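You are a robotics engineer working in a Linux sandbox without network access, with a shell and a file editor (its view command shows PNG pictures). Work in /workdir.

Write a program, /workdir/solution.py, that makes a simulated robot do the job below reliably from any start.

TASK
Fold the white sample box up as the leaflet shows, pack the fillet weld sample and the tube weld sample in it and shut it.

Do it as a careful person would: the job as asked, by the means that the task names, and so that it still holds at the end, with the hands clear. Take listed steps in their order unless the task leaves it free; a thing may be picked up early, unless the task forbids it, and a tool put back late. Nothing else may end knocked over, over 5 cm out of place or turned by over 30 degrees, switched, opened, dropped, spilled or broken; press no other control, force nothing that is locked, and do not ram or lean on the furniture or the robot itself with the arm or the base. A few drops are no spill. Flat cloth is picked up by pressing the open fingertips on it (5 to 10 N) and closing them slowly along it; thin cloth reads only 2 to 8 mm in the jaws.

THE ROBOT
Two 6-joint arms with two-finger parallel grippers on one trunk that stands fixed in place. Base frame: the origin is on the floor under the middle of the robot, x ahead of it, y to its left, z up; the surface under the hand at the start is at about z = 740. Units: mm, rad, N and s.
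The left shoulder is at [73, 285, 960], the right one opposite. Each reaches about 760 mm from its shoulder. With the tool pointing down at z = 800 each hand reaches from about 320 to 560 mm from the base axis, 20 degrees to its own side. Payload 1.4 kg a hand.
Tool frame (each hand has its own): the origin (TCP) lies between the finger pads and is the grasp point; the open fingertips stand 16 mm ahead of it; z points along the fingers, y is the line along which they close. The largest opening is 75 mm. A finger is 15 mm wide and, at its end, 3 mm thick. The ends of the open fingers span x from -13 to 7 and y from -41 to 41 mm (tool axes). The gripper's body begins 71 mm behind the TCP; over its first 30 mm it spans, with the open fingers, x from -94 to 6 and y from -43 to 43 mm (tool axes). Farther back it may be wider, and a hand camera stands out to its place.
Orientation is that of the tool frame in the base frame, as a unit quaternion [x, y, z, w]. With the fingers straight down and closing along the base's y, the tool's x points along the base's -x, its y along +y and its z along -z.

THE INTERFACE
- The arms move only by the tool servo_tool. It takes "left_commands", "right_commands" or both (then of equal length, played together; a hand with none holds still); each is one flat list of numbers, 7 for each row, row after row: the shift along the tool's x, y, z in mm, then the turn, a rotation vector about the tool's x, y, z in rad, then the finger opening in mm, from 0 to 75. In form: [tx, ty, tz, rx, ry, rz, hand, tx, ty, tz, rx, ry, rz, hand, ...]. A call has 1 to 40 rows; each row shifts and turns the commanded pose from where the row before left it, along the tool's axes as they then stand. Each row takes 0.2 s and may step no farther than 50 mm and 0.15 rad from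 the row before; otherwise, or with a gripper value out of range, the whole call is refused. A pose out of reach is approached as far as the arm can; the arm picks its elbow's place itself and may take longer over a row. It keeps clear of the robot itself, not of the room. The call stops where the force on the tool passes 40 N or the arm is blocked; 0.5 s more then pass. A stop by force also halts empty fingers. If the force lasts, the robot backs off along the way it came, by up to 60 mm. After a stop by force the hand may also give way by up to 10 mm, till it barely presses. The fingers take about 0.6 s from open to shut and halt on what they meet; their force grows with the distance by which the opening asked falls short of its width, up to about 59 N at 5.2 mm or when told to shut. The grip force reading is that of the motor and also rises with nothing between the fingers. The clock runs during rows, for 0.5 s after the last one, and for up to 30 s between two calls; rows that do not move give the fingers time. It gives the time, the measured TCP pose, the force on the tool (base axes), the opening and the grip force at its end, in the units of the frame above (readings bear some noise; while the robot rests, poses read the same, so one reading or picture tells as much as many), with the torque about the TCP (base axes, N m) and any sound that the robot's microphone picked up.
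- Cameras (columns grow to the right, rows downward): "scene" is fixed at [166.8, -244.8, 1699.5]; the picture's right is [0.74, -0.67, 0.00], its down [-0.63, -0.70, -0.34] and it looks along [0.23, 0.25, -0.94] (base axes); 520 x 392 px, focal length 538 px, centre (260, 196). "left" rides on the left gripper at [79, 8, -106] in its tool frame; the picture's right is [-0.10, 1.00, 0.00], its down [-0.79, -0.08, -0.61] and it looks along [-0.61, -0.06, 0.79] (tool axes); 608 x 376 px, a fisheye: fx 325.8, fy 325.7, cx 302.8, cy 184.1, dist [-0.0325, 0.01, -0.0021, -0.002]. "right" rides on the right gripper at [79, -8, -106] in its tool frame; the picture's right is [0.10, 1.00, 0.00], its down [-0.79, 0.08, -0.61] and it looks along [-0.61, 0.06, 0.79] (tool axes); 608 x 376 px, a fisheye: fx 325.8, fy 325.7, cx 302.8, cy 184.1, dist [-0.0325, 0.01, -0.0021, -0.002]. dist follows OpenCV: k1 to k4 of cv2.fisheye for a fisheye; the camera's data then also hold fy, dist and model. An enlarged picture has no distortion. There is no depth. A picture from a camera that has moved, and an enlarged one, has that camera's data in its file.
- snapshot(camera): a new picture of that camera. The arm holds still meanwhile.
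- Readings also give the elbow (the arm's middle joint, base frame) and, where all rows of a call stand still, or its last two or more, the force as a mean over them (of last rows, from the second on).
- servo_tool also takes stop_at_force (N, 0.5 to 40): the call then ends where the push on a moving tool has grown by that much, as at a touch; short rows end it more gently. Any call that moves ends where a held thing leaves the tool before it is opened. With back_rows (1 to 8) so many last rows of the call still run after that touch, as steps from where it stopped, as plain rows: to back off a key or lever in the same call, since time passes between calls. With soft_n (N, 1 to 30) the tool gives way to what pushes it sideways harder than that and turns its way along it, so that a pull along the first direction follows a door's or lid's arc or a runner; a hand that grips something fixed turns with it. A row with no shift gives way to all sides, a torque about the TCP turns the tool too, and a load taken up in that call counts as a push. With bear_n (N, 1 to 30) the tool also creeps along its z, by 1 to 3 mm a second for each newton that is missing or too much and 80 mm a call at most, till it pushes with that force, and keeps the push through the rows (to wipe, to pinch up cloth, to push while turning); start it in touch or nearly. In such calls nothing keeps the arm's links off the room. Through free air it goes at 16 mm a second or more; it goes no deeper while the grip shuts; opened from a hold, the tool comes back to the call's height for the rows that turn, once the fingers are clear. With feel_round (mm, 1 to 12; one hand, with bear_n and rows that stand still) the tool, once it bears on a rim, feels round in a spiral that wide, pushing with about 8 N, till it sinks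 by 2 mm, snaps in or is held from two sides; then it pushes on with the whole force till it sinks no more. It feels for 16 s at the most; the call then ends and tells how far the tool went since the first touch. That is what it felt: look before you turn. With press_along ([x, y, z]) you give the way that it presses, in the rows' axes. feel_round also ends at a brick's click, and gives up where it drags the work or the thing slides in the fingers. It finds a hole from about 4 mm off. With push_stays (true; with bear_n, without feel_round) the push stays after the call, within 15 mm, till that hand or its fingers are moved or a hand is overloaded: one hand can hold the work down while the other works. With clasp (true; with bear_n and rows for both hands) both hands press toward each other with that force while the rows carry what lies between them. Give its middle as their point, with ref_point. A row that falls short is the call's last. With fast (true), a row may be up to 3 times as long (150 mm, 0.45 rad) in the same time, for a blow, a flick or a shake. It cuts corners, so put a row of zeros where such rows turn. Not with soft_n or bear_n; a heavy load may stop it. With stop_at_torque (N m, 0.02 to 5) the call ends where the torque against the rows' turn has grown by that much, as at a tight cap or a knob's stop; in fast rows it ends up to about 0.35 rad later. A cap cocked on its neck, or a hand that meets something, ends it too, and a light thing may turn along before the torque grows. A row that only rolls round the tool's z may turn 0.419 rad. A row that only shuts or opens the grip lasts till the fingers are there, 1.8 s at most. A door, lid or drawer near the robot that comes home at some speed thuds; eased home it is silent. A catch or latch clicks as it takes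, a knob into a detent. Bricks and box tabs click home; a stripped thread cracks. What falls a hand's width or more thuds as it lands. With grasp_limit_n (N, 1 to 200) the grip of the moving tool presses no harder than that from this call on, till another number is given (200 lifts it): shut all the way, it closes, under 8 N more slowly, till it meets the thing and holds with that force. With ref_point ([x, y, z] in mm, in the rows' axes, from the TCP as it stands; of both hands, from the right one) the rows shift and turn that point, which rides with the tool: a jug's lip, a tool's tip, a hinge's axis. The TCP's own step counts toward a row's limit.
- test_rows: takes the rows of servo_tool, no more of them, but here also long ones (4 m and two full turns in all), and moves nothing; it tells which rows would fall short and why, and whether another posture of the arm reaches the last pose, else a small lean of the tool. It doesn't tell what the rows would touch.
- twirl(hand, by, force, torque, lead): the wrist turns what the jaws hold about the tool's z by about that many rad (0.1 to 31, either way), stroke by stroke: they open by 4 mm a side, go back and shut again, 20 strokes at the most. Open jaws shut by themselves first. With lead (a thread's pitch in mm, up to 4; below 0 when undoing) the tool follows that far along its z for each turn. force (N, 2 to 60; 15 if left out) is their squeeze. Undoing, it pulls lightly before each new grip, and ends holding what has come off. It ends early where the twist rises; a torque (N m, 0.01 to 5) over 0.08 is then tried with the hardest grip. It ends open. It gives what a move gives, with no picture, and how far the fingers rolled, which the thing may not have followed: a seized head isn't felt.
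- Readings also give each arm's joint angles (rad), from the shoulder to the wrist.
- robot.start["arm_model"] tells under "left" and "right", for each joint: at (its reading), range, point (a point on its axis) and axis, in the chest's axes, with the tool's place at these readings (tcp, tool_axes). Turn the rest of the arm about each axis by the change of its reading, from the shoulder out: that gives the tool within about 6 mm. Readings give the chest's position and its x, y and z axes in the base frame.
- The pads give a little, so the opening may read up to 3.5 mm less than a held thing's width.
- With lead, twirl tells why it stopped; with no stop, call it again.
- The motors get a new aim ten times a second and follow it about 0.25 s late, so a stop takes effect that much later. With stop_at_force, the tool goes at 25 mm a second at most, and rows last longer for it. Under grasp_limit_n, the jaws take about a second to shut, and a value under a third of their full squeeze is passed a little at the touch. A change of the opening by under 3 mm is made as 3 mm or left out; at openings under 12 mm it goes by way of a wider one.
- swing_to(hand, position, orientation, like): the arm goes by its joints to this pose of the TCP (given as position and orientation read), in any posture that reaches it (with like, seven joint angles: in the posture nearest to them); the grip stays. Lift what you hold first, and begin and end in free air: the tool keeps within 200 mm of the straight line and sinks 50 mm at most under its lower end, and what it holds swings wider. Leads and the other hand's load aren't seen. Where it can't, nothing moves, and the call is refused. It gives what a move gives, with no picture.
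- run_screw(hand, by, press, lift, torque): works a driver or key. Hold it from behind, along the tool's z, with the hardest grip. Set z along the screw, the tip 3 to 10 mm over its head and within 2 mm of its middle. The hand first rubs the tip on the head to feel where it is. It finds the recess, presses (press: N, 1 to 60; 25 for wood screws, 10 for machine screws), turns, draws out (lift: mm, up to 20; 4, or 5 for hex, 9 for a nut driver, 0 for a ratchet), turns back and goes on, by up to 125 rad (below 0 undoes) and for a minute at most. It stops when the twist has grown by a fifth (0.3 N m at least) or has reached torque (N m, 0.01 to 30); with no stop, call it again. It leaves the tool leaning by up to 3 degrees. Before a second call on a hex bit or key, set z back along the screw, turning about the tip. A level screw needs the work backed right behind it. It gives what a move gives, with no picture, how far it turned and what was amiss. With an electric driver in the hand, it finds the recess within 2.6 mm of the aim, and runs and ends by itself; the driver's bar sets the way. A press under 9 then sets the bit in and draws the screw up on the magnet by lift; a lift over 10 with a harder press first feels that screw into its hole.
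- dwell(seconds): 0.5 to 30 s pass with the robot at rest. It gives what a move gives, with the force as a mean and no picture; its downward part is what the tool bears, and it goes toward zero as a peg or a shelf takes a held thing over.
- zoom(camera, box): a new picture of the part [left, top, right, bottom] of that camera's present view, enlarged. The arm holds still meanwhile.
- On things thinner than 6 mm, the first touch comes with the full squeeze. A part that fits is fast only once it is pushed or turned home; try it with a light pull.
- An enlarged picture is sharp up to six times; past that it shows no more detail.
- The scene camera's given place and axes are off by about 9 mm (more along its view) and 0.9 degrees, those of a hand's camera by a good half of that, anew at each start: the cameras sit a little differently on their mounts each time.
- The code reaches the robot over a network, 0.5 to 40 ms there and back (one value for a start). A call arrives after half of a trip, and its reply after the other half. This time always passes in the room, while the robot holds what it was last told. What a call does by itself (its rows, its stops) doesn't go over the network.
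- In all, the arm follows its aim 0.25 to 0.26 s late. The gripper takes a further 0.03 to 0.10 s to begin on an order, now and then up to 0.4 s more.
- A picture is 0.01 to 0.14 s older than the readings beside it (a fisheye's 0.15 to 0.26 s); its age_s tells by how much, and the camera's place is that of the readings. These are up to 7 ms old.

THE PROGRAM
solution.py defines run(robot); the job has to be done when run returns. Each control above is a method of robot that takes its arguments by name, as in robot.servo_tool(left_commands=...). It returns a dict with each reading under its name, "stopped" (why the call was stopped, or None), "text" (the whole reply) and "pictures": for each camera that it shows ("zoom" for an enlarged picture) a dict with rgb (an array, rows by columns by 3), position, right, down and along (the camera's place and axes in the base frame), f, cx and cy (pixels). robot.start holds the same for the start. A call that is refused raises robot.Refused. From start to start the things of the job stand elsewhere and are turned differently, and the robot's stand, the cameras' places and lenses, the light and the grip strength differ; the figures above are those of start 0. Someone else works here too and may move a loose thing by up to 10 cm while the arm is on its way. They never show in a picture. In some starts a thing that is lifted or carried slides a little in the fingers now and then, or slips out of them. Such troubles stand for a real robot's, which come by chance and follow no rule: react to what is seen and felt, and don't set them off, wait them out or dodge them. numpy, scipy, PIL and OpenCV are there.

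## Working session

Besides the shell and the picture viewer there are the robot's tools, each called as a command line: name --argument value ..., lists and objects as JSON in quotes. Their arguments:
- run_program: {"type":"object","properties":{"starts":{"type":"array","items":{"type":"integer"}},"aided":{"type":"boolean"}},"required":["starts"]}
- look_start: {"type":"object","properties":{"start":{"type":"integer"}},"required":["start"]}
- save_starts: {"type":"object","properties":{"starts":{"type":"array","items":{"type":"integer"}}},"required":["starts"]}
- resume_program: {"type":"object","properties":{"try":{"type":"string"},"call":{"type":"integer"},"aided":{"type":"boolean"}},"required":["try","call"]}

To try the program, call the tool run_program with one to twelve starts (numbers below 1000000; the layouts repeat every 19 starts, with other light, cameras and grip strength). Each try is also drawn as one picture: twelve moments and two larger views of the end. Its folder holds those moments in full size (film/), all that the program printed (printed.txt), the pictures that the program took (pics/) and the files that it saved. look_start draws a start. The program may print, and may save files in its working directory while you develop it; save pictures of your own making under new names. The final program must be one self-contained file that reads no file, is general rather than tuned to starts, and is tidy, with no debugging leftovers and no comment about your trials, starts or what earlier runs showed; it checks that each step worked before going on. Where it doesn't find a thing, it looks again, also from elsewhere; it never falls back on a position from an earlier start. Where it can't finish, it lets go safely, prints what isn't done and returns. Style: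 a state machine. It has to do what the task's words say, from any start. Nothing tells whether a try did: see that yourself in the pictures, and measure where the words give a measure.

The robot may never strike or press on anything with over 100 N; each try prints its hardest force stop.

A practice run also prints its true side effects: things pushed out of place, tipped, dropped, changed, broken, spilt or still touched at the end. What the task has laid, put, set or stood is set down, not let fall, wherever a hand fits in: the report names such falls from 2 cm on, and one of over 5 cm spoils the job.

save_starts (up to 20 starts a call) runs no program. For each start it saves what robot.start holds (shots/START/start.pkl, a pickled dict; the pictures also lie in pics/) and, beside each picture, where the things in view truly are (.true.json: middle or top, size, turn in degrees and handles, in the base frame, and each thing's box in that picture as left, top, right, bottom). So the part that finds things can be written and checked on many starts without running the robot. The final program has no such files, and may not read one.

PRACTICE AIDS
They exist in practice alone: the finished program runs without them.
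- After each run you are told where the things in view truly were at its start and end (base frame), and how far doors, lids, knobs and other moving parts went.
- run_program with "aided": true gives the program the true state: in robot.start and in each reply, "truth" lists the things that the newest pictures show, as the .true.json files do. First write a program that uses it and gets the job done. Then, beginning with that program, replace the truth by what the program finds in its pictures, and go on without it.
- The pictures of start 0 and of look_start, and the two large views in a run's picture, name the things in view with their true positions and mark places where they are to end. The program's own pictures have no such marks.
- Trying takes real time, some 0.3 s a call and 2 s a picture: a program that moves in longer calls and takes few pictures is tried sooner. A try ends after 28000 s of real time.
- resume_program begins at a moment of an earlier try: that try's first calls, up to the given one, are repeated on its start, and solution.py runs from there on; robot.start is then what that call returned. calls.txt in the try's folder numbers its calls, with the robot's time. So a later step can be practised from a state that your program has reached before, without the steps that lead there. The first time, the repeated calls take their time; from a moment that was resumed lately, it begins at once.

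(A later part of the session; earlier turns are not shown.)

```bash
cd /workdir && ls && wc -l src/*.py && cat mk.sh && cat exp19.py exp21.py
```

```text
exp1.py
exp10.py
exp11.py
exp12.py
exp13.py
exp14.py
exp15.py
exp16.py
exp17.py
exp18.py
exp19.py
exp2.py
exp20.py
exp21.py
exp3.py
exp4.py
exp5.py
exp6.py
exp7.py
exp8.py
exp9.py
fake.py
fing.py
geo.py
last.sh
layouts.txt
lg.sh
mk.sh
mont.py
off.py
p1.py
p2.py
p3.py
p4.py
patch.py
pics
pv.py
rect.py
rect2.py
runs
shots
sm.sh
solution.py
src
src_bak_066
src_bak_069
src_bak_071
src_bak_077
src_bak_083
src_bak_087
start0
t1.py
t10.py
t11.py
t12.py
t13.py
t14.py
t15.py
t16.py
t17.py
t18.py
t19.py
t2.py
t20.py
t21.py
t22.py
t3.py
t30.py
t31.py
t32.py
t33.py
t34.py
t35.py
t36.py
t4.py
t40.py
t41.py
t42.py
t43.py
t5.py
t50.py
t51.py
t52.py
t53.py
t54.py
t55.py
t6.py
t7.py
t8.py
t9.py
tmp
top.py
viz.py
why.py
   130 src/a_base.py
   196 src/b_rig.py
    88 src/c_model.py
   235 src/d_fit.py
   170 src/dev.py
   114 src/e_table.py
   383 src/e_world.py
   121 src/f_plan.py
   575 src/g_crew.py
   296 src/h_strokes.py
   106 src/i_pack.py
   101 src/j_steps.py
   220 src/k_task.py
     7 src/l_run.py
  2742 total
#!/bin/bash
cd /workdir; cat src/[a-y]_*.py src/dev.py "$@" > solution.py; echo "run = guard(run)" >> solution.py; python3 -c "import ast;ast.parse(open('solution.py').read())"


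def run(robot):
    LOUD.add('shut_lid')
    task, c, w, rig = begin(robot)
    why = task.run()
    ckpt(task, 'end')
    c.retire()
    log('END t%d cpu%d' % (rig.robot.t, _time.process_time()), why, angles(rig.reply, True))


def run(robot):
    task, c, w, rig = restore(robot, '087_start5/406')
    LOUD.add('roll_front'); stepwise(c)
    task.step(task.roll_front)
    rig.snap('scene'); log(angles(rig.reply, True))
```

```bash
cd /workdir && cat src/k_task.py src/j_steps.py src/l_run.py
```

```text
MOST_TRIES = collections.defaultdict(lambda: 6, survey=7, inspect=150, pack=10)
MOST_MISHAPS = 5  # In a row.


class Task:
    """The state machine: each state is a method, and the next one follows from what was last seen."""

    def __init__(self, crew):
        self.crew, self.world, self.rig = crew, crew.world, crew.rig
        self.tries, self.put_off = collections.Counter(), set()
        self.locked, self.checked = False, False

    def next_state(self):
        if not self.world.found:
            return self.survey,
        if self.world.unclear:
            return self.inspect,
        due = self.due()
        return next((state for state in due if state not in self.put_off), (self.survey,)) if due else None

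    def due(self):
        """The states that could come next, in the leaflet's order."""
        world, angles = self.world, self.world.angles
        turned = angles['back'] + angles['lid']
        if turned > 172:
            return [] if self.checked else [(self.check_lid,)]
        if turned > 30:
            return [(self.shut_lid,)]
        if sides := self.sides_due():
            return sides
        ears = self.ears_due()
        if not self.locked:
            return ears + self.front_due() * all(state[1] in BACK_EARS for state in ears)
        if len(world.packed) < len(KINDS):
            return ears + [(self.pack,) if world.loose else (self.survey,)]
        flaps = [(self.fold, flap) for flap, least in ((WINGS[0], 84), (WINGS[1], 84), (TUCK, 60))
                 if angles[flap.crease] < least - 2 * self.tries[self.fold, flap]]
        return ears + flaps or [(self.raise_lid,) if lid_corner(angles)[2] < 22 else (self.shut_lid,)]

    def sides_due(self):
        angles, states = self.world.angles, []
        for side in SIDES:
            bare = max(angles[ear] for ear in side.panels[1:]) < 20
            if angles[side.crease] < (88 - 2 * self.tries[self.fold_side, side] if bare else 65):
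                states.append((self.fold_side, side))
        return states

    def ears_due(self):
        angles, states = self.world.angles, []
        for ear in BACK_EARS + FRONT_EARS * (not self.locked):
            if angles[ear.name] < 42:
                states.append((self.turn_ear, ear))
            elif angles[ear.name] < 87 - self.tries[self.squash_ear, ear]:
                states.append((self.squash_ear, ear))
        return states

    def front_due(self):
        angles = self.world.angles
        if angles['front'] < 15:
            return [(self.fold, FRONT)]
        return [(self.nudge, side) for side in SIDES if angles[side.crease] < 85
                and self.tries[self.nudge, side] <= self.tries[self.roll_front,]] + [(self.roll_front,)]

    def survey(self):
        """Looks the table over with the fixed camera and with both hands, and the box from near by."""
        crew, world = self.crew, self.world
        crew.release()
        if self.tries[self.survey,] > 1 and not world.found:
            world.nudged(60.0, 20.0)
        for hand in HANDS:
            crew.withdraw(hand)
        self.glance('scene')
        for hand in HANDS:
            for T in LOOKOUTS[hand]:
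                rows = crew.route(hand, T, 75.0)[1]
                if rows:
                    crew.follow(hand, rows)
                    self.glance(hand)
            if world.found:
                any(crew.looks(hand, here=False))
            self.glance('scene')
            crew.withdraw(hand)

    def glance(self, camera):
        self.world.look(camera)
        if self.world.found:
            self.world.spot(camera, survey=True)

    def inspect(self):
        self.crew.inspect(self.crew.worker)
        if self.world.loose:
            self.world.spot(self.crew.worker)

    def fold(self, flap):
        start = self.world.angles[flap.crease]
        if math.radians(start) * flap.places[0][1] < 12:
            done = lift(self.crew, flap.lift_job())
        else:
            done = push(self.crew, flap.push_job(start))
        self.world.expect(flap.crease, rest_after(flap.top) if done else start, 30.0)
        if flap is FRONT:
            for crease in ('top', 'inner'):
                self.world.bent(crease, 2.0)
        return done

    def fold_side(self, side):
        if self.fold(side):
            for ear in side.panels[1:]:
                self.world.expect(ear, -25.0, 20.0)

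    def nudge(self, side):
        play(self.crew, side.nudge_job(self.world.angles[side.crease]))
        self.world.bent(side.crease, 4.0)

    def turn_ear(self, ear):
        play(self.crew, ear.turn_job(self.world.angles))
        self.world.expect(ear.name, 60.0, 30.0)
        self.world.bent(ear.wall, 3.0)

    def squash_ear(self, ear):
        squash(self.crew, ear.squash_job(self.world.angles))
        self.world.expect(ear.name, 90.0, 30.0)
        self.world.bent(ear.wall, 3.0)

    def roll_front(self):
        world, angles = self.world, self.world.angles
        self.locked = roll(self.crew, roll_job(angles['front'], angles['top'] + angles['inner']))
        if self.locked:
            for crease, angle in zip(ROLL, (90.0, 86.0, 94.0, 90.0, 90.0)):
                world.expect(crease, angle, 1.5)
        else:
            for crease, angle in zip(ROLL, (52.0, 45.0, 45.0)):
                world.expect(crease, angle, 30.0)
        for side in SIDES:
            world.expect(side.crease, *(89.5, 0.5) if self.locked else (angles[side.crease], 4.0))

    def pack(self):
        crew, world = self.crew, self.world
        crew.release()
        thing = min(world.loose[:len(KINDS) - len(world.packed)], key=lambda thing: KINDS.index(thing.kind))
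        plan = plan_carry(crew, thing)
        if plan is None:
            raise NoRoom(f'no hand can pack the {thing.kind.name}')
        hand, wide = plan.hand, PICK_OPENING
        crew.withdraw(OTHER[hand])
        crew.travel(hand, hovering(thing.T @ plan.pick, SIGHT_HEIGHT), wide)
        there, seen = self.rig.goal[hand], sight(crew, hand, thing)
        if seen and np.linalg.norm(Sample(thing.kind, seen.T).points() - thing.points(), axis=1).max() > 25:
            return
        world.loose = [other for other in world.loose if other.distance(seen or thing) > 1]
        if seen is None:
            return
        if self.rig.goal[hand] is not there:
            crew.travel(hand, hovering(seen.T @ plan.pick, SIGHT_HEIGHT), wide)
        if carry(crew, seen, plan):
            world.packed.append(plan.packed)
            seen = sight(crew, hand, plan.packed.moved(world.box))
            if seen and seen.distance(plan.packed.moved(world.box)) < 40:
                world.packed[-1] = Sample(thing.kind, inv(world.box) @ seen.T)
        else:
            sight(crew, hand, seen)

    def raise_lid(self):
        lift(self.crew, raise_job())
        for crease in ('back', 'lid'):
            self.world.expect(crease, 5.0, 30.0)

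    def shut_lid(self):
        crew, world = self.crew, self.world
        world.gaping = False
        inside = shut(crew, close_job(world.angles['back'], world.angles['lid']))
        for crease in LID_PANELS[2:]:
            world.expect(crease, 88.0 if inside else world.angles[crease], 1.5)
        world.nudged(10.0, 3.0)
        for crease in ('back', 'lid'):
            world.expect(crease, 90.0 if inside else 50.0, 100.0)
        for hand in (crew.worker, OTHER[crew.worker]):
            crew.withdraw(hand)
        world.look('scene')

    def check_lid(self):
        """Looks down on the box from two places: an open one has much the same outline, but shows the samples."""
        crew, world, clear = self.crew, self.world, 0
        crew.worker = min(HANDS, key=lambda hand: np.linalg.norm(world.box[:3, 3] - STANDBY[hand][:3, 3]))
        for fits in crew.looks(crew.worker, apply(world.box, RIM * UP), here=False):
            if any(world.in_box(thing) for thing in world.spot(crew.worker)):
                world.gaping = True
                for crease in ('back', 'lid'):
                    world.expect(crease, 20.0, 100.0)
                break
            if (clear := clear + fits) == 2:
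                break
        self.checked = clear > 0 and not world.gaping and world.angles['back'] + world.angles['lid'] > 172

    def step(self, action, *things):
        action(*things)

    def run(self):
        """Goes from state to state; returns what kept it from finishing, or None."""
        mishaps = []
        while state := self.next_state():
            name = state[0].__name__
            self.tries[state] += 1
            if self.tries[state] > MOST_TRIES[name] or len(mishaps) > MOST_MISHAPS:
                return f'{name.replace("_", " ")} failed' + ''.join(f' ({mishap})' for mishap in mishaps[-1:])
            try:
                self.step(*state)
                self.crew.worked = []
                if name != 'inspect':
                    mishaps, self.put_off = [], set()
            except NoRoom as trouble:
                mishaps.append(trouble)
                self.tries[state] -= 1
                self.put_off.add(state)
            except (Trouble, self.rig.robot.Refused) as trouble:
                mishaps.append(trouble)
                self.crew.back_off()
        return None


def play(crew, job):
    stroke = crew.prepare(job)
    crew.perform(stroke.hand, stroke.ways)


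def squash(crew, job):
    """Pinches an ear on its wall, unless the finger sticks on the way round it."""
    stroke = crew.prepare(job)
    hand, (near, arc, pinch, leave) = stroke.hand, stroke.phases
    crew.perform(hand, near)
    if np.linalg.norm(crew.guide(hand, arc, within=9, most=3)[:2]) < 16:
        crew.perform(hand, pinch)
    crew.perform(hand, leave)


def take_round(crew, hand, rise, up, press, back):
    crew.guide(hand, rise)
    crew.perform(hand, up)
    crew.press(hand, press)
    crew.perform(hand, back)


def push(crew, job):
    """Takes a flap round that stands off the table."""
    stroke = crew.prepare(job)
    crew.perform(stroke.hand, stroke.phases[0])
    take_round(crew, stroke.hand, *stroke.phases[1:])
    return True


def lift(crew, job):
    """Takes a flat flap up by its edge; False if the finger did not get under it."""
    stroke = crew.prepare(job)
    hand, (near, edge, walk, *others) = stroke.hand, stroke.phases
    crew.perform(hand, near)
    crew.rig.settle(hand)
    crew.perform(hand, edge[:1])
    crew.creep(hand, edge[1])
    for way in walk:
        crew.perform(hand, [way])
    under = np.linalg.norm(crew.lack(hand, walk[-1])) < 16
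    if under:
        take_round(crew, hand, *others)
    else:
        crew.perform(hand, [Way(pose(p=40 * UP) @ walk[-1].T, walk[-1].opening, pace=14)])
    return under


def roll(crew, job):
    """Rolls the front wall over the ears and works it down till both tabs have clicked; False if it jams."""
    stroke = crew.prepare(job)
    hand, (over, down, rock, seat, leave), rig = stroke.hand, stroke.phases, crew.rig
    clicks = rig.clicks + 2
    crew.perform(hand, over)
    if any(crew.guide(hand, [way], most=8.0)[2] < -14 for way in down):
        crew.perform(hand, [over[-1], Way(pose(p=60 * UP) @ over[-1].T, over[-1].opening, pace=10)])
        return False
    for turn in range(12):
        crew.perform(hand, rock[:2], rest=3, grasp_limit_n=200)
        if rig.width[hand] > 12.5 and turn % 3 < 2:  # The tabs stand on the floor: the inner finger has to lift them along.
            crew.perform(hand, rock[2:], rest=5)
            crew.perform(hand, [Way(way.T, rig.width[hand] + 4, pace=4) for way in rock[:0:-1]])
        else:
            for squeeze in (200, 28, 14, 9, 5, 3, 0):  # The pinch keeps the tabs over their slots as it lets the palm through.
                if rig.clicks < clicks:
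                    crew.perform(hand, [seat[squeeze == 0]], rest=3, grasp_limit_n=squeeze or 3)
        if rig.clicks >= clicks:
            break
    crew.perform(hand, leave, grasp_limit_n=200)
    return rig.clicks >= clicks


def tuck(crew, hand, down, hold, force):
    """Lowers the lid while the hand that held the rim bends the flap in; True if the flap's edge has passed the rim."""
    crew.guide(hand, down[:1], within=4)
    crew.perform(hold.hand, [tucking(hold, -80, 90, 1.0), tucking(hold, -61, 89, force)], rest=3)
    for way, (y, z) in zip(down[1:], ((-61, 79), (-63, 70), (-69, 69))):
        crew.together({hand: way, hold.hand: tucking(hold, y, z, force, 4)})
    inside = crew.lack(hand, down[-1])[2] > -9
    if not inside:
        crew.perform(hand, down[:1])
    crew.perform(hold.hand, [tucking(hold, -95, 76), tucking(hold, -108, 94, pace=10)])
    return inside


def shut(crew, job):
    """One hand brings the lid over and presses it home once the other has tucked the flap in; False if the flap stays out."""
    stroke = crew.prepare(job)
    hand, (up, down, home, leave), hold = stroke.hand, stroke.phases, crew.hold
    crew.perform(hand, up)
    crew.hold = None
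    crew.rig.move(hold.hand, Way(hold.anchor, 0.0))
    crew.perform(hold.hand, [tucking(hold, -78, 72, pace=4), tucking(hold, -108, 94, pace=10)])
    inside = any(tuck(crew, hand, down, hold, force) for force in (3.2, 4.2, 5.2))
    crew.perform(hold.hand, [tucking(hold, -115, 120, pace=20)])
    if inside:
        crew.guide(hand, home, within=3)
    crew.perform(hand, leave if inside else up[::-1][:5])
    return inside


def run(robot):
    crew = Crew(World(Rig(robot)))
    undone = Task(crew).run()
    crew.retire()
    print(f'Not done: {undone}.' if undone else 'The box is folded, packed and shut.')
```

```bash
cd /workdir && cat src/h_strokes.py
```

```text
CREASE_MOMENT, EAR_MOMENT = 200.0, 75.0  # N mm


def grips(out, leans=((0, 0.0),), slants=((0, 0.0),)):
    """Hands and orientations that close along out: hand, R, the finger on that side, cost.

    With a lean the fingertips lead against out; with a slant they lead sideways."""
    across = cross(out, UP)
    for hand in HANDS:
        for finger in (1, -1):
            for lean, lean_cost in leans:
                for slant, slant_cost in slants:
                    yield hand, about(across, -lean) @ about(out, slant) @ aim(-UP, finger * out), finger, lean_cost + slant_cost


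def both_ways(*pairs):
    return [(0, 0.0)] + [(s * value, cost) for value, cost in pairs for s in (1, -1)]


class Flap:
    """Panels that turn about a crease on the table and are bent as far as top.

    Places to take their edge are (along the crease, from the crease to the edge, cost); spots to hold the box are (x, y, cost).
    Where other card is in the flap's way, these forces press it down at the top."""

    def __init__(self, crease, top, places, spots, forces=()):
        point, axis = PANELS[crease][1:3]
        self.crease, self.top, self.places, self.spots, self.forces = crease, top, places, spots, forces
        self.hinge, self.axis = np.array([*point, CARD / 2]), np.array([*axis, 0.0])
        self.out = cross(UP, self.axis)
        self.panels = [name for name in NAMES if moved_by(crease, name)]

    def turned(self, angle, outward, upward):
        return about(self.axis, angle) @ (outward * self.out + upward * UP)

    def place(self, along, angle, radius, above=0.0):
        return self.hinge + along * np.abs(self.axis) + self.turned(angle, radius, above)

    def job(self, strokes):
        return Job(strokes, pressing(self.spots), self.panels, [{self.crease: angle} for angle in np.arange(self.top, 0, -25)])

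    def lift_job(self, opening=32.0):
        """Gets one finger under the flat edge and takes the flap round.

        One corner of the pad lifts the cut edge a little by friction while the finger rocks, so that its other corner
        stays low and can be turned in under the card."""
        strokes = []
        across = cross(self.out, UP)
        for (hand, upright, finger, _), rock, (along, length, cost) in itertools.product(grips(self.out), (1, -1), self.places):
            def way(angle, radius, above, push, pace, yaw=10, lean=10, slant=0):
                R = about(UP, -rock * yaw) @ about(across, -lean) @ about(self.out, -rock * slant) @ upright
                place = self.place(along, angle, radius, above - CARD / 2) - rock * 4 * R @ upright.T @ across
                return Way(finger_at(place, R, opening, finger), opening, push, pace)

            def flat(reach, height, inward=0.0, upward=0.0, pace=4.0, **turn):
                return way(0, length + reach, height, self.turned(0, -inward, upward), pace, **turn)

            first, firm = CREASE_MOMENT / length * min(1.0, 7 / length / math.radians(12)), max(4.5, 1.65 * CREASE_MOMENT / length)
            near = [flat(6, 45, slant=10), flat(4.5, 7, pace=15, slant=4)]
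            edge = [flat(4.5, 0, 0, -1), flat(-1, 0, 3, -0.7)]
            walk = [flat(-1, 0, 2.5, -2.5), flat(-2, 0, firm, -2), flat(-2, 3, firm, 0, slant=10), flat(-2, 6, firm, first, slant=21),
                    flat(-2, 6, firm, first, slant=21, yaw=-3)]
            up, press, back = self.carry(length, math.degrees(17 / length), lambda *stop: way(*stop, yaw=-2, lean=11, slant=21))
            strokes.append(Stroke(hand, cost, near, edge, walk + up[:1], up[1:4], up[4:], press, back))
        return self.job(strokes)

    def push_job(self, start, opening=32.0):
        """Gets one finger behind a flap that stands off the table and takes it round."""
        strokes = []
        for (hand, R, finger, tilt_cost), (along, length, cost) in itertools.product(
                grips(self.out, ((11, 0.0), (22, 0.5)), both_ways((20, 0.5))), self.places):
            def way(angle, radius, above, push, pace):
                return Way(finger_at(self.place(along, angle, radius, above - CARD / 2), R, opening, finger), opening, push, pace)

            up, press, back = self.carry(length, start, way)
            behind = [Way(pose(p=12 * self.out + rise * UP) @ up[0].T, opening, pace=12) for rise in (50, 0)]
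            strokes.append(Stroke(hand, cost + tilt_cost, behind, up[:2], up[2:], press, back))
        return self.job(strokes)

    def carry(self, length, start, way):
        """The stops that take the flap up from an angle with a finger behind it, those that press it, and those that ease it back.

        The edge sticks to the pad at first, so the finger follows its arc till the flap is steep."""
        def stop(angle, strength, pace, force=0.0):
            radius, under = length - np.interp(angle, (65, 115), (2, 12)), np.interp(angle, (65, 115), (4, 0))
            turn, squeeze = CREASE_MOMENT / radius, np.interp(angle, (24, 65), (max(3.2, 1.65 * CREASE_MOMENT / length), 0))
            push = strength * self.turned(angle, -squeeze, turn) + self.turned(170, 0, force)
            return way(angle, radius - under * math.sin(math.radians(angle)), -under * math.cos(math.radians(angle)), push, pace)

        top, back = self.top, rest_after(self.top) - 16
        angles = np.union1d(np.arange(start, min(top, 127), 14), np.linspace(min(top, 133), top, 3))
        up = [stop(a, 1.0, 5 if a < 50 else 8, 0.3 * max(0, a - 133) * bool(self.forces)) for a in angles]
        down = [stop(a, 0.6 * (a - back) / (top - back), 14) for a in np.linspace(top, back, 5)[1:]]
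        clear = way(back, length + 8, 0, NO_PUSH, 14)
        return up, [stop(top, 0.0, 4, force) for force in self.forces], down + [clear, Way(pose(p=35 * UP) @ clear.T, clear.opening)]

    def nudge_job(self, start):
        """Shut fingers push the standing wall in from outside, so that it rests as upright as its crease lets it."""
        strokes = []
        for hand, (R, cost) in itertools.product(HANDS, zip(HOLD_TURNS[HOLD_COSTS < 1], HOLD_COSTS)):
            def way(angle, gap, force=0.0, rise=0.0, pace=6.0):
                T = against(self.place(0, angle, 22, -CARD / 2), self.turned(angle, 0, -1), R, 0.0, 0, gap)
                return Way(pose(p=rise * UP) @ T, 0.0, -force * self.out, pace)

            ways = [way(start, 14, rise=60), way(start, 14, pace=14), way(91, 0, 1.5), way(91, 0, 3), way(91, 0, 3), way(85, 10),
                    way(85, 12, rise=60, pace=14)]
            strokes.append(Stroke(hand, cost, ways))
        return Job(strokes, pressing([(x, y, 0.0) for x in (-30, 30) for y in (-40, 0, 40, 180)]), self.panels)


def rest_after(angle):
    """Where a crease comes to rest after it was bent this far."""
    return max(0.57 * (angle - 12), 0.0)


class Ear:
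    """An ear on a standing side wall, and finger poses about its crease."""

    def __init__(self, end, side):
        self.name, self.wall = f'{end} ear{side}', 'side' + side
        self.out = np.array([1.0 if side == '+' else -1.0, 0.0, 0.0])
        self.along = np.array([0.0, 1.0 if end == 'back' else -1.0, 0.0])
        self.sign = dot(cross(self.out, self.along), UP)

    def job(self, strokes, angles, *touched):
        spots = [(x, y, abs(y) / 120) for x in (-30, 30) for y in (-170, -50, 0, 50, 180) if y > -80 or angles['front'] < 10]
        return Job(strokes, pressing(spots), [self.name, *touched], [{self.name: a} for a in (45, 90, 135)])

    def turn_job(self, angles, tops=(140, 120, 100)):
        """The fingers take the ear loosely between them and turn with it."""
        strokes, wall, start = [], angles[self.wall], angles[self.name]
        for hand, finger, (slant, slant_cost), top in itertools.product(HANDS, (1, -1), both_ways((14, 0.5), (28, 2.0)), tops):
            def way(wall, angle, opening=7.0, strength=0.0, height=36.0, pace=8.0):
                T = panel_poses({self.wall: wall, self.name: angle})[self.name]
                place = (76.5 + height) * self.out + (78.2 + 44) * self.along
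                R = about(UP, slant) @ aim(-self.out, finger * UP)
                return Way(T @ finger_at(place, R), opening, T[:3, 2] * strength * EAR_MOMENT / 44, pace)

            back = rest_after(top)
            ways = [way(wall, start, 34, height=80), way(wall, start, 34, pace=12), way(87, start, pace=6)]
            ways += [way(88, a, strength=0.7) for a in np.linspace(start + 12, top, 2 + int((top - start) / 22))]
            ways += [way(88, a, strength=0.3, pace=12) for a in np.linspace(top, back, 4)[1:3]]
            ways += [way(87, back, pace=12), way(87, back, 24), way(87, back, 24, height=80, pace=14)]
            strokes.append(Stroke(hand, slant_cost + (max(tops) - top) / 12, ways))
        return self.job(strokes, angles)

    def squash_job(self, angles):
        """One finger goes round behind the half-turned ear and pinches it flat on its wall, so that it springs back square.

        The finger's leading edge must not hang far over the ear, or it wedges on the ear's top."""
        strokes, start = [], angles[self.name]
        for hand, R, finger, cost in grips(-self.out, slants=both_ways((12, 0.5), (24, 2.0))):
            overhang = math.degrees(math.asin(R[:, 2] @ self.along)) + 25 * (R[:, 0] @ self.along > 0)
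            if overhang > 30:
                continue

            def way(angle, gap=0.0, force=0.0, rise=0.0, pace=8.0, wider=0.0):
                T = panel_poses({self.wall: 90, self.name: angle})[self.name]
                place = apply(T, (76.5 + 33) * self.out + (78.2 + 35) * self.along - CARD / 2 * UP)
                pad = apply(against(place, -T[:3, 2], R, 0.0, finger, gap), TIP)
                opening = min(75.0, np.interp(angle, (100, 115, 150), (99, 92, 82)) + wider - pad @ self.out)
                push = force * T[:3, 2] * (1 if angle < 90 else np.abs(self.along))
                return Way(finger_at(pad + rise * UP, R, opening, finger), opening, push, pace)

            flat = finger_at(74.5 * self.out + 42 * self.along + 34 * UP, R)
            arc = [way(a, force=np.interp(a, (start, 130), (0.3, 1.5))) for a in np.linspace(start, 145, 6)]
            leave = [way(a, gap, pace=10) for a, gap in ((150, 0), (125, 0), (100, 3))] + [way(84, 13, 0, rise, 10, 16) for rise in (0, 50)]
            strokes.append(Stroke(hand, cost + max(overhang - 13, 0) / 2, [way(start, 12, rise=50), way(start, 12, pace=12)] + arc[:2], arc[2:],
                                  [Way(flat, 6.5, pace=4)] + [Way(flat, 6.5)] * 4, leave))
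        return self.job(strokes, angles, self.wall)


BACK_EARS, FRONT_EARS = ([Ear(end, side) for side in '+-'] for end in ('back', 'front'))
SIDES = [Flap('side' + name, 158, [(0, 58.5, 0.5), (28, 58.5, 0), (-28, 58.5, 0), (55, 58.5, 1), (-55, 58.5, 1)],
              [(-s * x, y, abs(y) / 40) for x in (5, 35) for y in (-60, -30, 0, 30, 60)], (14, 18, 22, 26)) for name, s in (('+', 1), ('-', -1))]
FRONT = Flap('front', 80, [(0, 120.5, 0), (10, 120.5, 0.5), (-10, 120.5, 0.5)], [(x, y, 0.0) for x in (-25, 0, 25) for y in (-30, 10, 45)])
WINGS = [Flap('wing' + name, 166, [(233, 50.3, 0), (214, 50.3, 0.5), (252, 50.3, 0.5)],
              [(-s * x, y, 0.0) for x in (15, 40) for y in (185, 215, 250, 280)]) for name, s in (('+', 1), ('-', -1))]
TUCK = Flap('flap', 125, [(0, 48.5, 0), (36, 48.5, 0.3), (-36, 48.5, 0.3)], [(x, y, 0.0) for x in (-35, 0, 35) for y in (180, 195)])
PALM = np.array([-98.0, 0.0, -63.0])


def roll_job(start, curl):
    """One finger takes the front wall up and its inner wall over the ears; the other backs the wall for the pinch.

    The hand is slanted so that its palm then bears on the roll and drives the tabs into their slots."""
    strokes = []
    for hand, R, finger, cost in grips(FRONT.out, both_ways((8, 3.0)), ((22, 0.0), (-22, 0.0))):
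        if R[2, 0] < 0:
            continue
        along = 48 * np.sign(R[0, 0])

        def way(y, z, opening, push=NO_PUSH, pace=8.0):
            return Way(finger_at(np.array([along, y, z]), R, opening, -finger), opening, push, pace)

        def bent(wall, inner, force, opening=66.0, off=0.0, rise=0.0, pace=6.0):
            crease = FRONT.place(0, wall, 58.3)
            edge = crease + FRONT.turned(inner, 62, 0) - [0, 7, 9]
            face = crease + FRONT.turned(inner, np.interp(inner, (105, 190, 250), (51, 48, 36)), -1.5 - np.interp(inner, (180, 270), (0, 6.7)))
            _, y, z = edge if inner < 105 else face - [0, 3 * (inner < 170), -4]
            return way(y - off, z + rise, opening or y + 84, [0, force[0], -force[1]], pace)

        def backed(wall, force=0.0, opening=75.0, off=0.0, rise=0.0, pace=6.0):
            place = FRONT.place(along, wall, 58.3, -CARD / 2) + [0, -off, rise - 9]
            return Way(finger_at(place, about(LENGTHWISE, 13) @ R, opening, finger), opening, force * CROSSWISE, pace)

        def seated(force, opening):
            return Way(finger_at(np.array([along, -77.5, 21.5]), R), opening, -force * UP, 4, PALM)

        def pinched(opening, lean, force=0.0):
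            return Way(finger_at(np.array([along, -75.0, 22.0]), about(LENGTHWISE, lean) @ R), opening, -force * UP, 4)

        over = [bent(start, start + curl, (0, 0), 66, 12, 50), bent(start, start + curl, (0, 0), 66, 12, pace=14)]
        over += [bent(a, a + curl + (a - start) / 4, (a / 55, 0)) for a in np.linspace(start, 85, 6)]
        over += [bent(92, *stop) for stop in ((115, (3, 1)), (135, (2.5, 2.5)), (155, (1.5, 3.3)), (175, (0.3, 3.8))) if stop[0] > 100 + curl]
        down = [bent(90, *stop) for stop in ((192, (0, 4)), (205, (1, 4), 0), (220, (2, 3.5), 0), (235, (2.5, 3), 0), (250, (2.5, 2), 0))]
        if curl > 90:  # The chain is rolled already, so the outer finger takes it up.
            over = [backed(start, off=12, rise=55), backed(start, off=12, pace=12)]
            over += [backed(a, np.interp(a, (start, 90), (1, 3.8))) for a in np.linspace(start, 90, 4)] + [backed(90, 3.8, 52)]
            down = down[1:]
        seat = [seated(27, 0), seated(27, 14)]
        rock = [pinched(22, -2, 3), pinched(0, -2), pinched(0, 13)]
        strokes.append(Stroke(hand, cost, over, down, rock, seat, [seated(0, 13), way(-50, 28, 60.0), way(-50, 100, 66.0, pace=16)]))
    return Job(strokes, pressing([(x, y, 0.0) for x in (-35, 0, 35) for y in (15, 35, 52)]), ROLL + ['side+', 'side-'],
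               [{'front': 90, 'top': a, 'inner': 0} for a in (0, 45, 90, 135)])


LID_PANELS = ['back', 'lid', 'wing+', 'wing-', 'flap']
RIM = 62.0
RIM_PUSH = np.array([0.0, 3.0, -14.0])


def on_lid(total, reach, above=0.0):
    """A point that rides on the lid, which has turned this far in all: first with the back wall, then on its own."""
    T = panel_poses({'back': min(total, 90), 'lid': max(total - 90, 0)})['lid']
    return apply(T, [0, 139.8 + reach, above]), T[:3, :3]


def lid_job(strokes, sweep):
    rim = pressing([(x, -78.5, abs(x) / 30) for x in (0, 25, -25)], RIM_PUSH, RIM, HOLD_TURNS[:, 1, 2] > 0.45)
    return Job(strokes, rim, LID_PANELS, sweep)


def raise_job(top=50.0):
    """Shut fingertips take the lid's far end up by friction, so far that it stays off the table."""
    strokes = []
    for hand, R, _, cost in grips(CROSSWISE, ((40, 0.0), (30, 0.5)), both_ways((8, 1.5))):
        def way(total, reach, above=0.0, inward=0.0, upward=0.0, pace=6.0):
            place, axes = on_lid(total, reach, above)
            return Way(finger_at(place, R), 0.0, axes @ [0, -inward, upward], pace)

        near = [way(0, 198, 70), way(0, 190, 14, pace=15), way(0, 167, 8, pace=8)]
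        edge = [way(0, 164, 0, 0, -1), way(0, 156, 0, 2.8, -0.7)]
        walk = [way(0, 156, 0, 3.8, -0.5), way(2, 156, 0, 3.8, 0.5), way(5, 156, 0, 3.4, 1.0)]
        up = [way(a, 156, 0, 3.0, 1.0, 10) for a in np.linspace(12, top, 4)]
        back = [way(top - 14, 156, 0, 1.5, 0, 12), way(top - 28, 156, pace=12), way(top - 30, 180, pace=12), way(top - 18, 195, pace=20)]
        strokes.append(Stroke(hand, cost, near, edge, walk, [], up, [], back))
    return lid_job(strokes, [{'back': top}])


def lid_corner(angles):
    return apply(panel_poses(angles)['lid'], [0, 293, 0])


def close_job(back, lid):
    """Shut fingers get behind the raised lid, take it up by its far edge and push it over the box."""
    strokes = []
    corner = lid_corner({'back': back, 'lid': lid})
    start = math.degrees(math.atan2(corner[2], corner[1] - 81.5))
    for hand, R, finger, cost in grips(CROSSWISE, ((45, 0.0), (35, 0.5)), both_ways((14, 0.5), (28, 2.0))):
        def under(total, inward, upward, off=(0, 0, 0), pace=12.0):
            place, axes = on_lid(total, 153.2)
            return Way(finger_at(place + off + R @ [0, 9 * finger, 20], R), 0.0, axes @ [0, -inward, upward], pace)

        def behind(total, reach, force, pace=12.0):
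            place, axes = on_lid(total, reach, -4.5)
            return Way(finger_at(place, R), 0.0, force * axes[:, 2], pace)

        up = [under(start, 0, 0, (0, 48, 50)), under(start, 0, 0, (0, 30, -2), 16), under(start, 0, 0, (0, 18, -4), 6), under(start, 0.8, 0.5, (0, 0, -4))]
        up += [under(a, np.interp(a, (15, 50), (0.8, 0)), 1.0) for a in np.linspace(start + 8, max(start + 12, 62), 4)]
        if back + lid > 60:
            face = panel_poses({'back': back, 'lid': lid})['lid']
            up = [Way(finger_at(apply(face, [0, 139.8 + reach, -off]), R), 0.0, pace=12) for reach, off in ((150, 45), (120, 20), (120, 4))]
        up += [behind(*stop) for stop in ((78, 128, 1.3), (95, 118, 1.6), (110, 112, 1.6), (125, 105, 1.6), (140, 100, 1.6)) if stop[0] > back + lid + 8]
        home = [behind(174, 104, 2.5, 6), behind(181, 108, 2.5, 3)]
        strokes.append(Stroke(hand, cost, up, [behind(a, 100, 1.8, 4) for a in (154, 158, 163, 170)], home,
                              [behind(176, 108, 0, 6), Way(pose(p=60 * UP) @ home[-1].T, 0.0)]))
    return lid_job(strokes, [{'back': 90, 'lid': a} for a in (30, 50)])


def tucking(hold, y, z, force=0.0, pace=6.0):
    """The stop at which the hand that held the rim bears on an upright face above it."""
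    place = np.array([apply(hold.T, TIP)[0], y, z])
    return Way(against(place, -CROSSWISE, hold.T[:3, :3], 0.0, 0), 0.0, force * CROSSWISE, pace)
```

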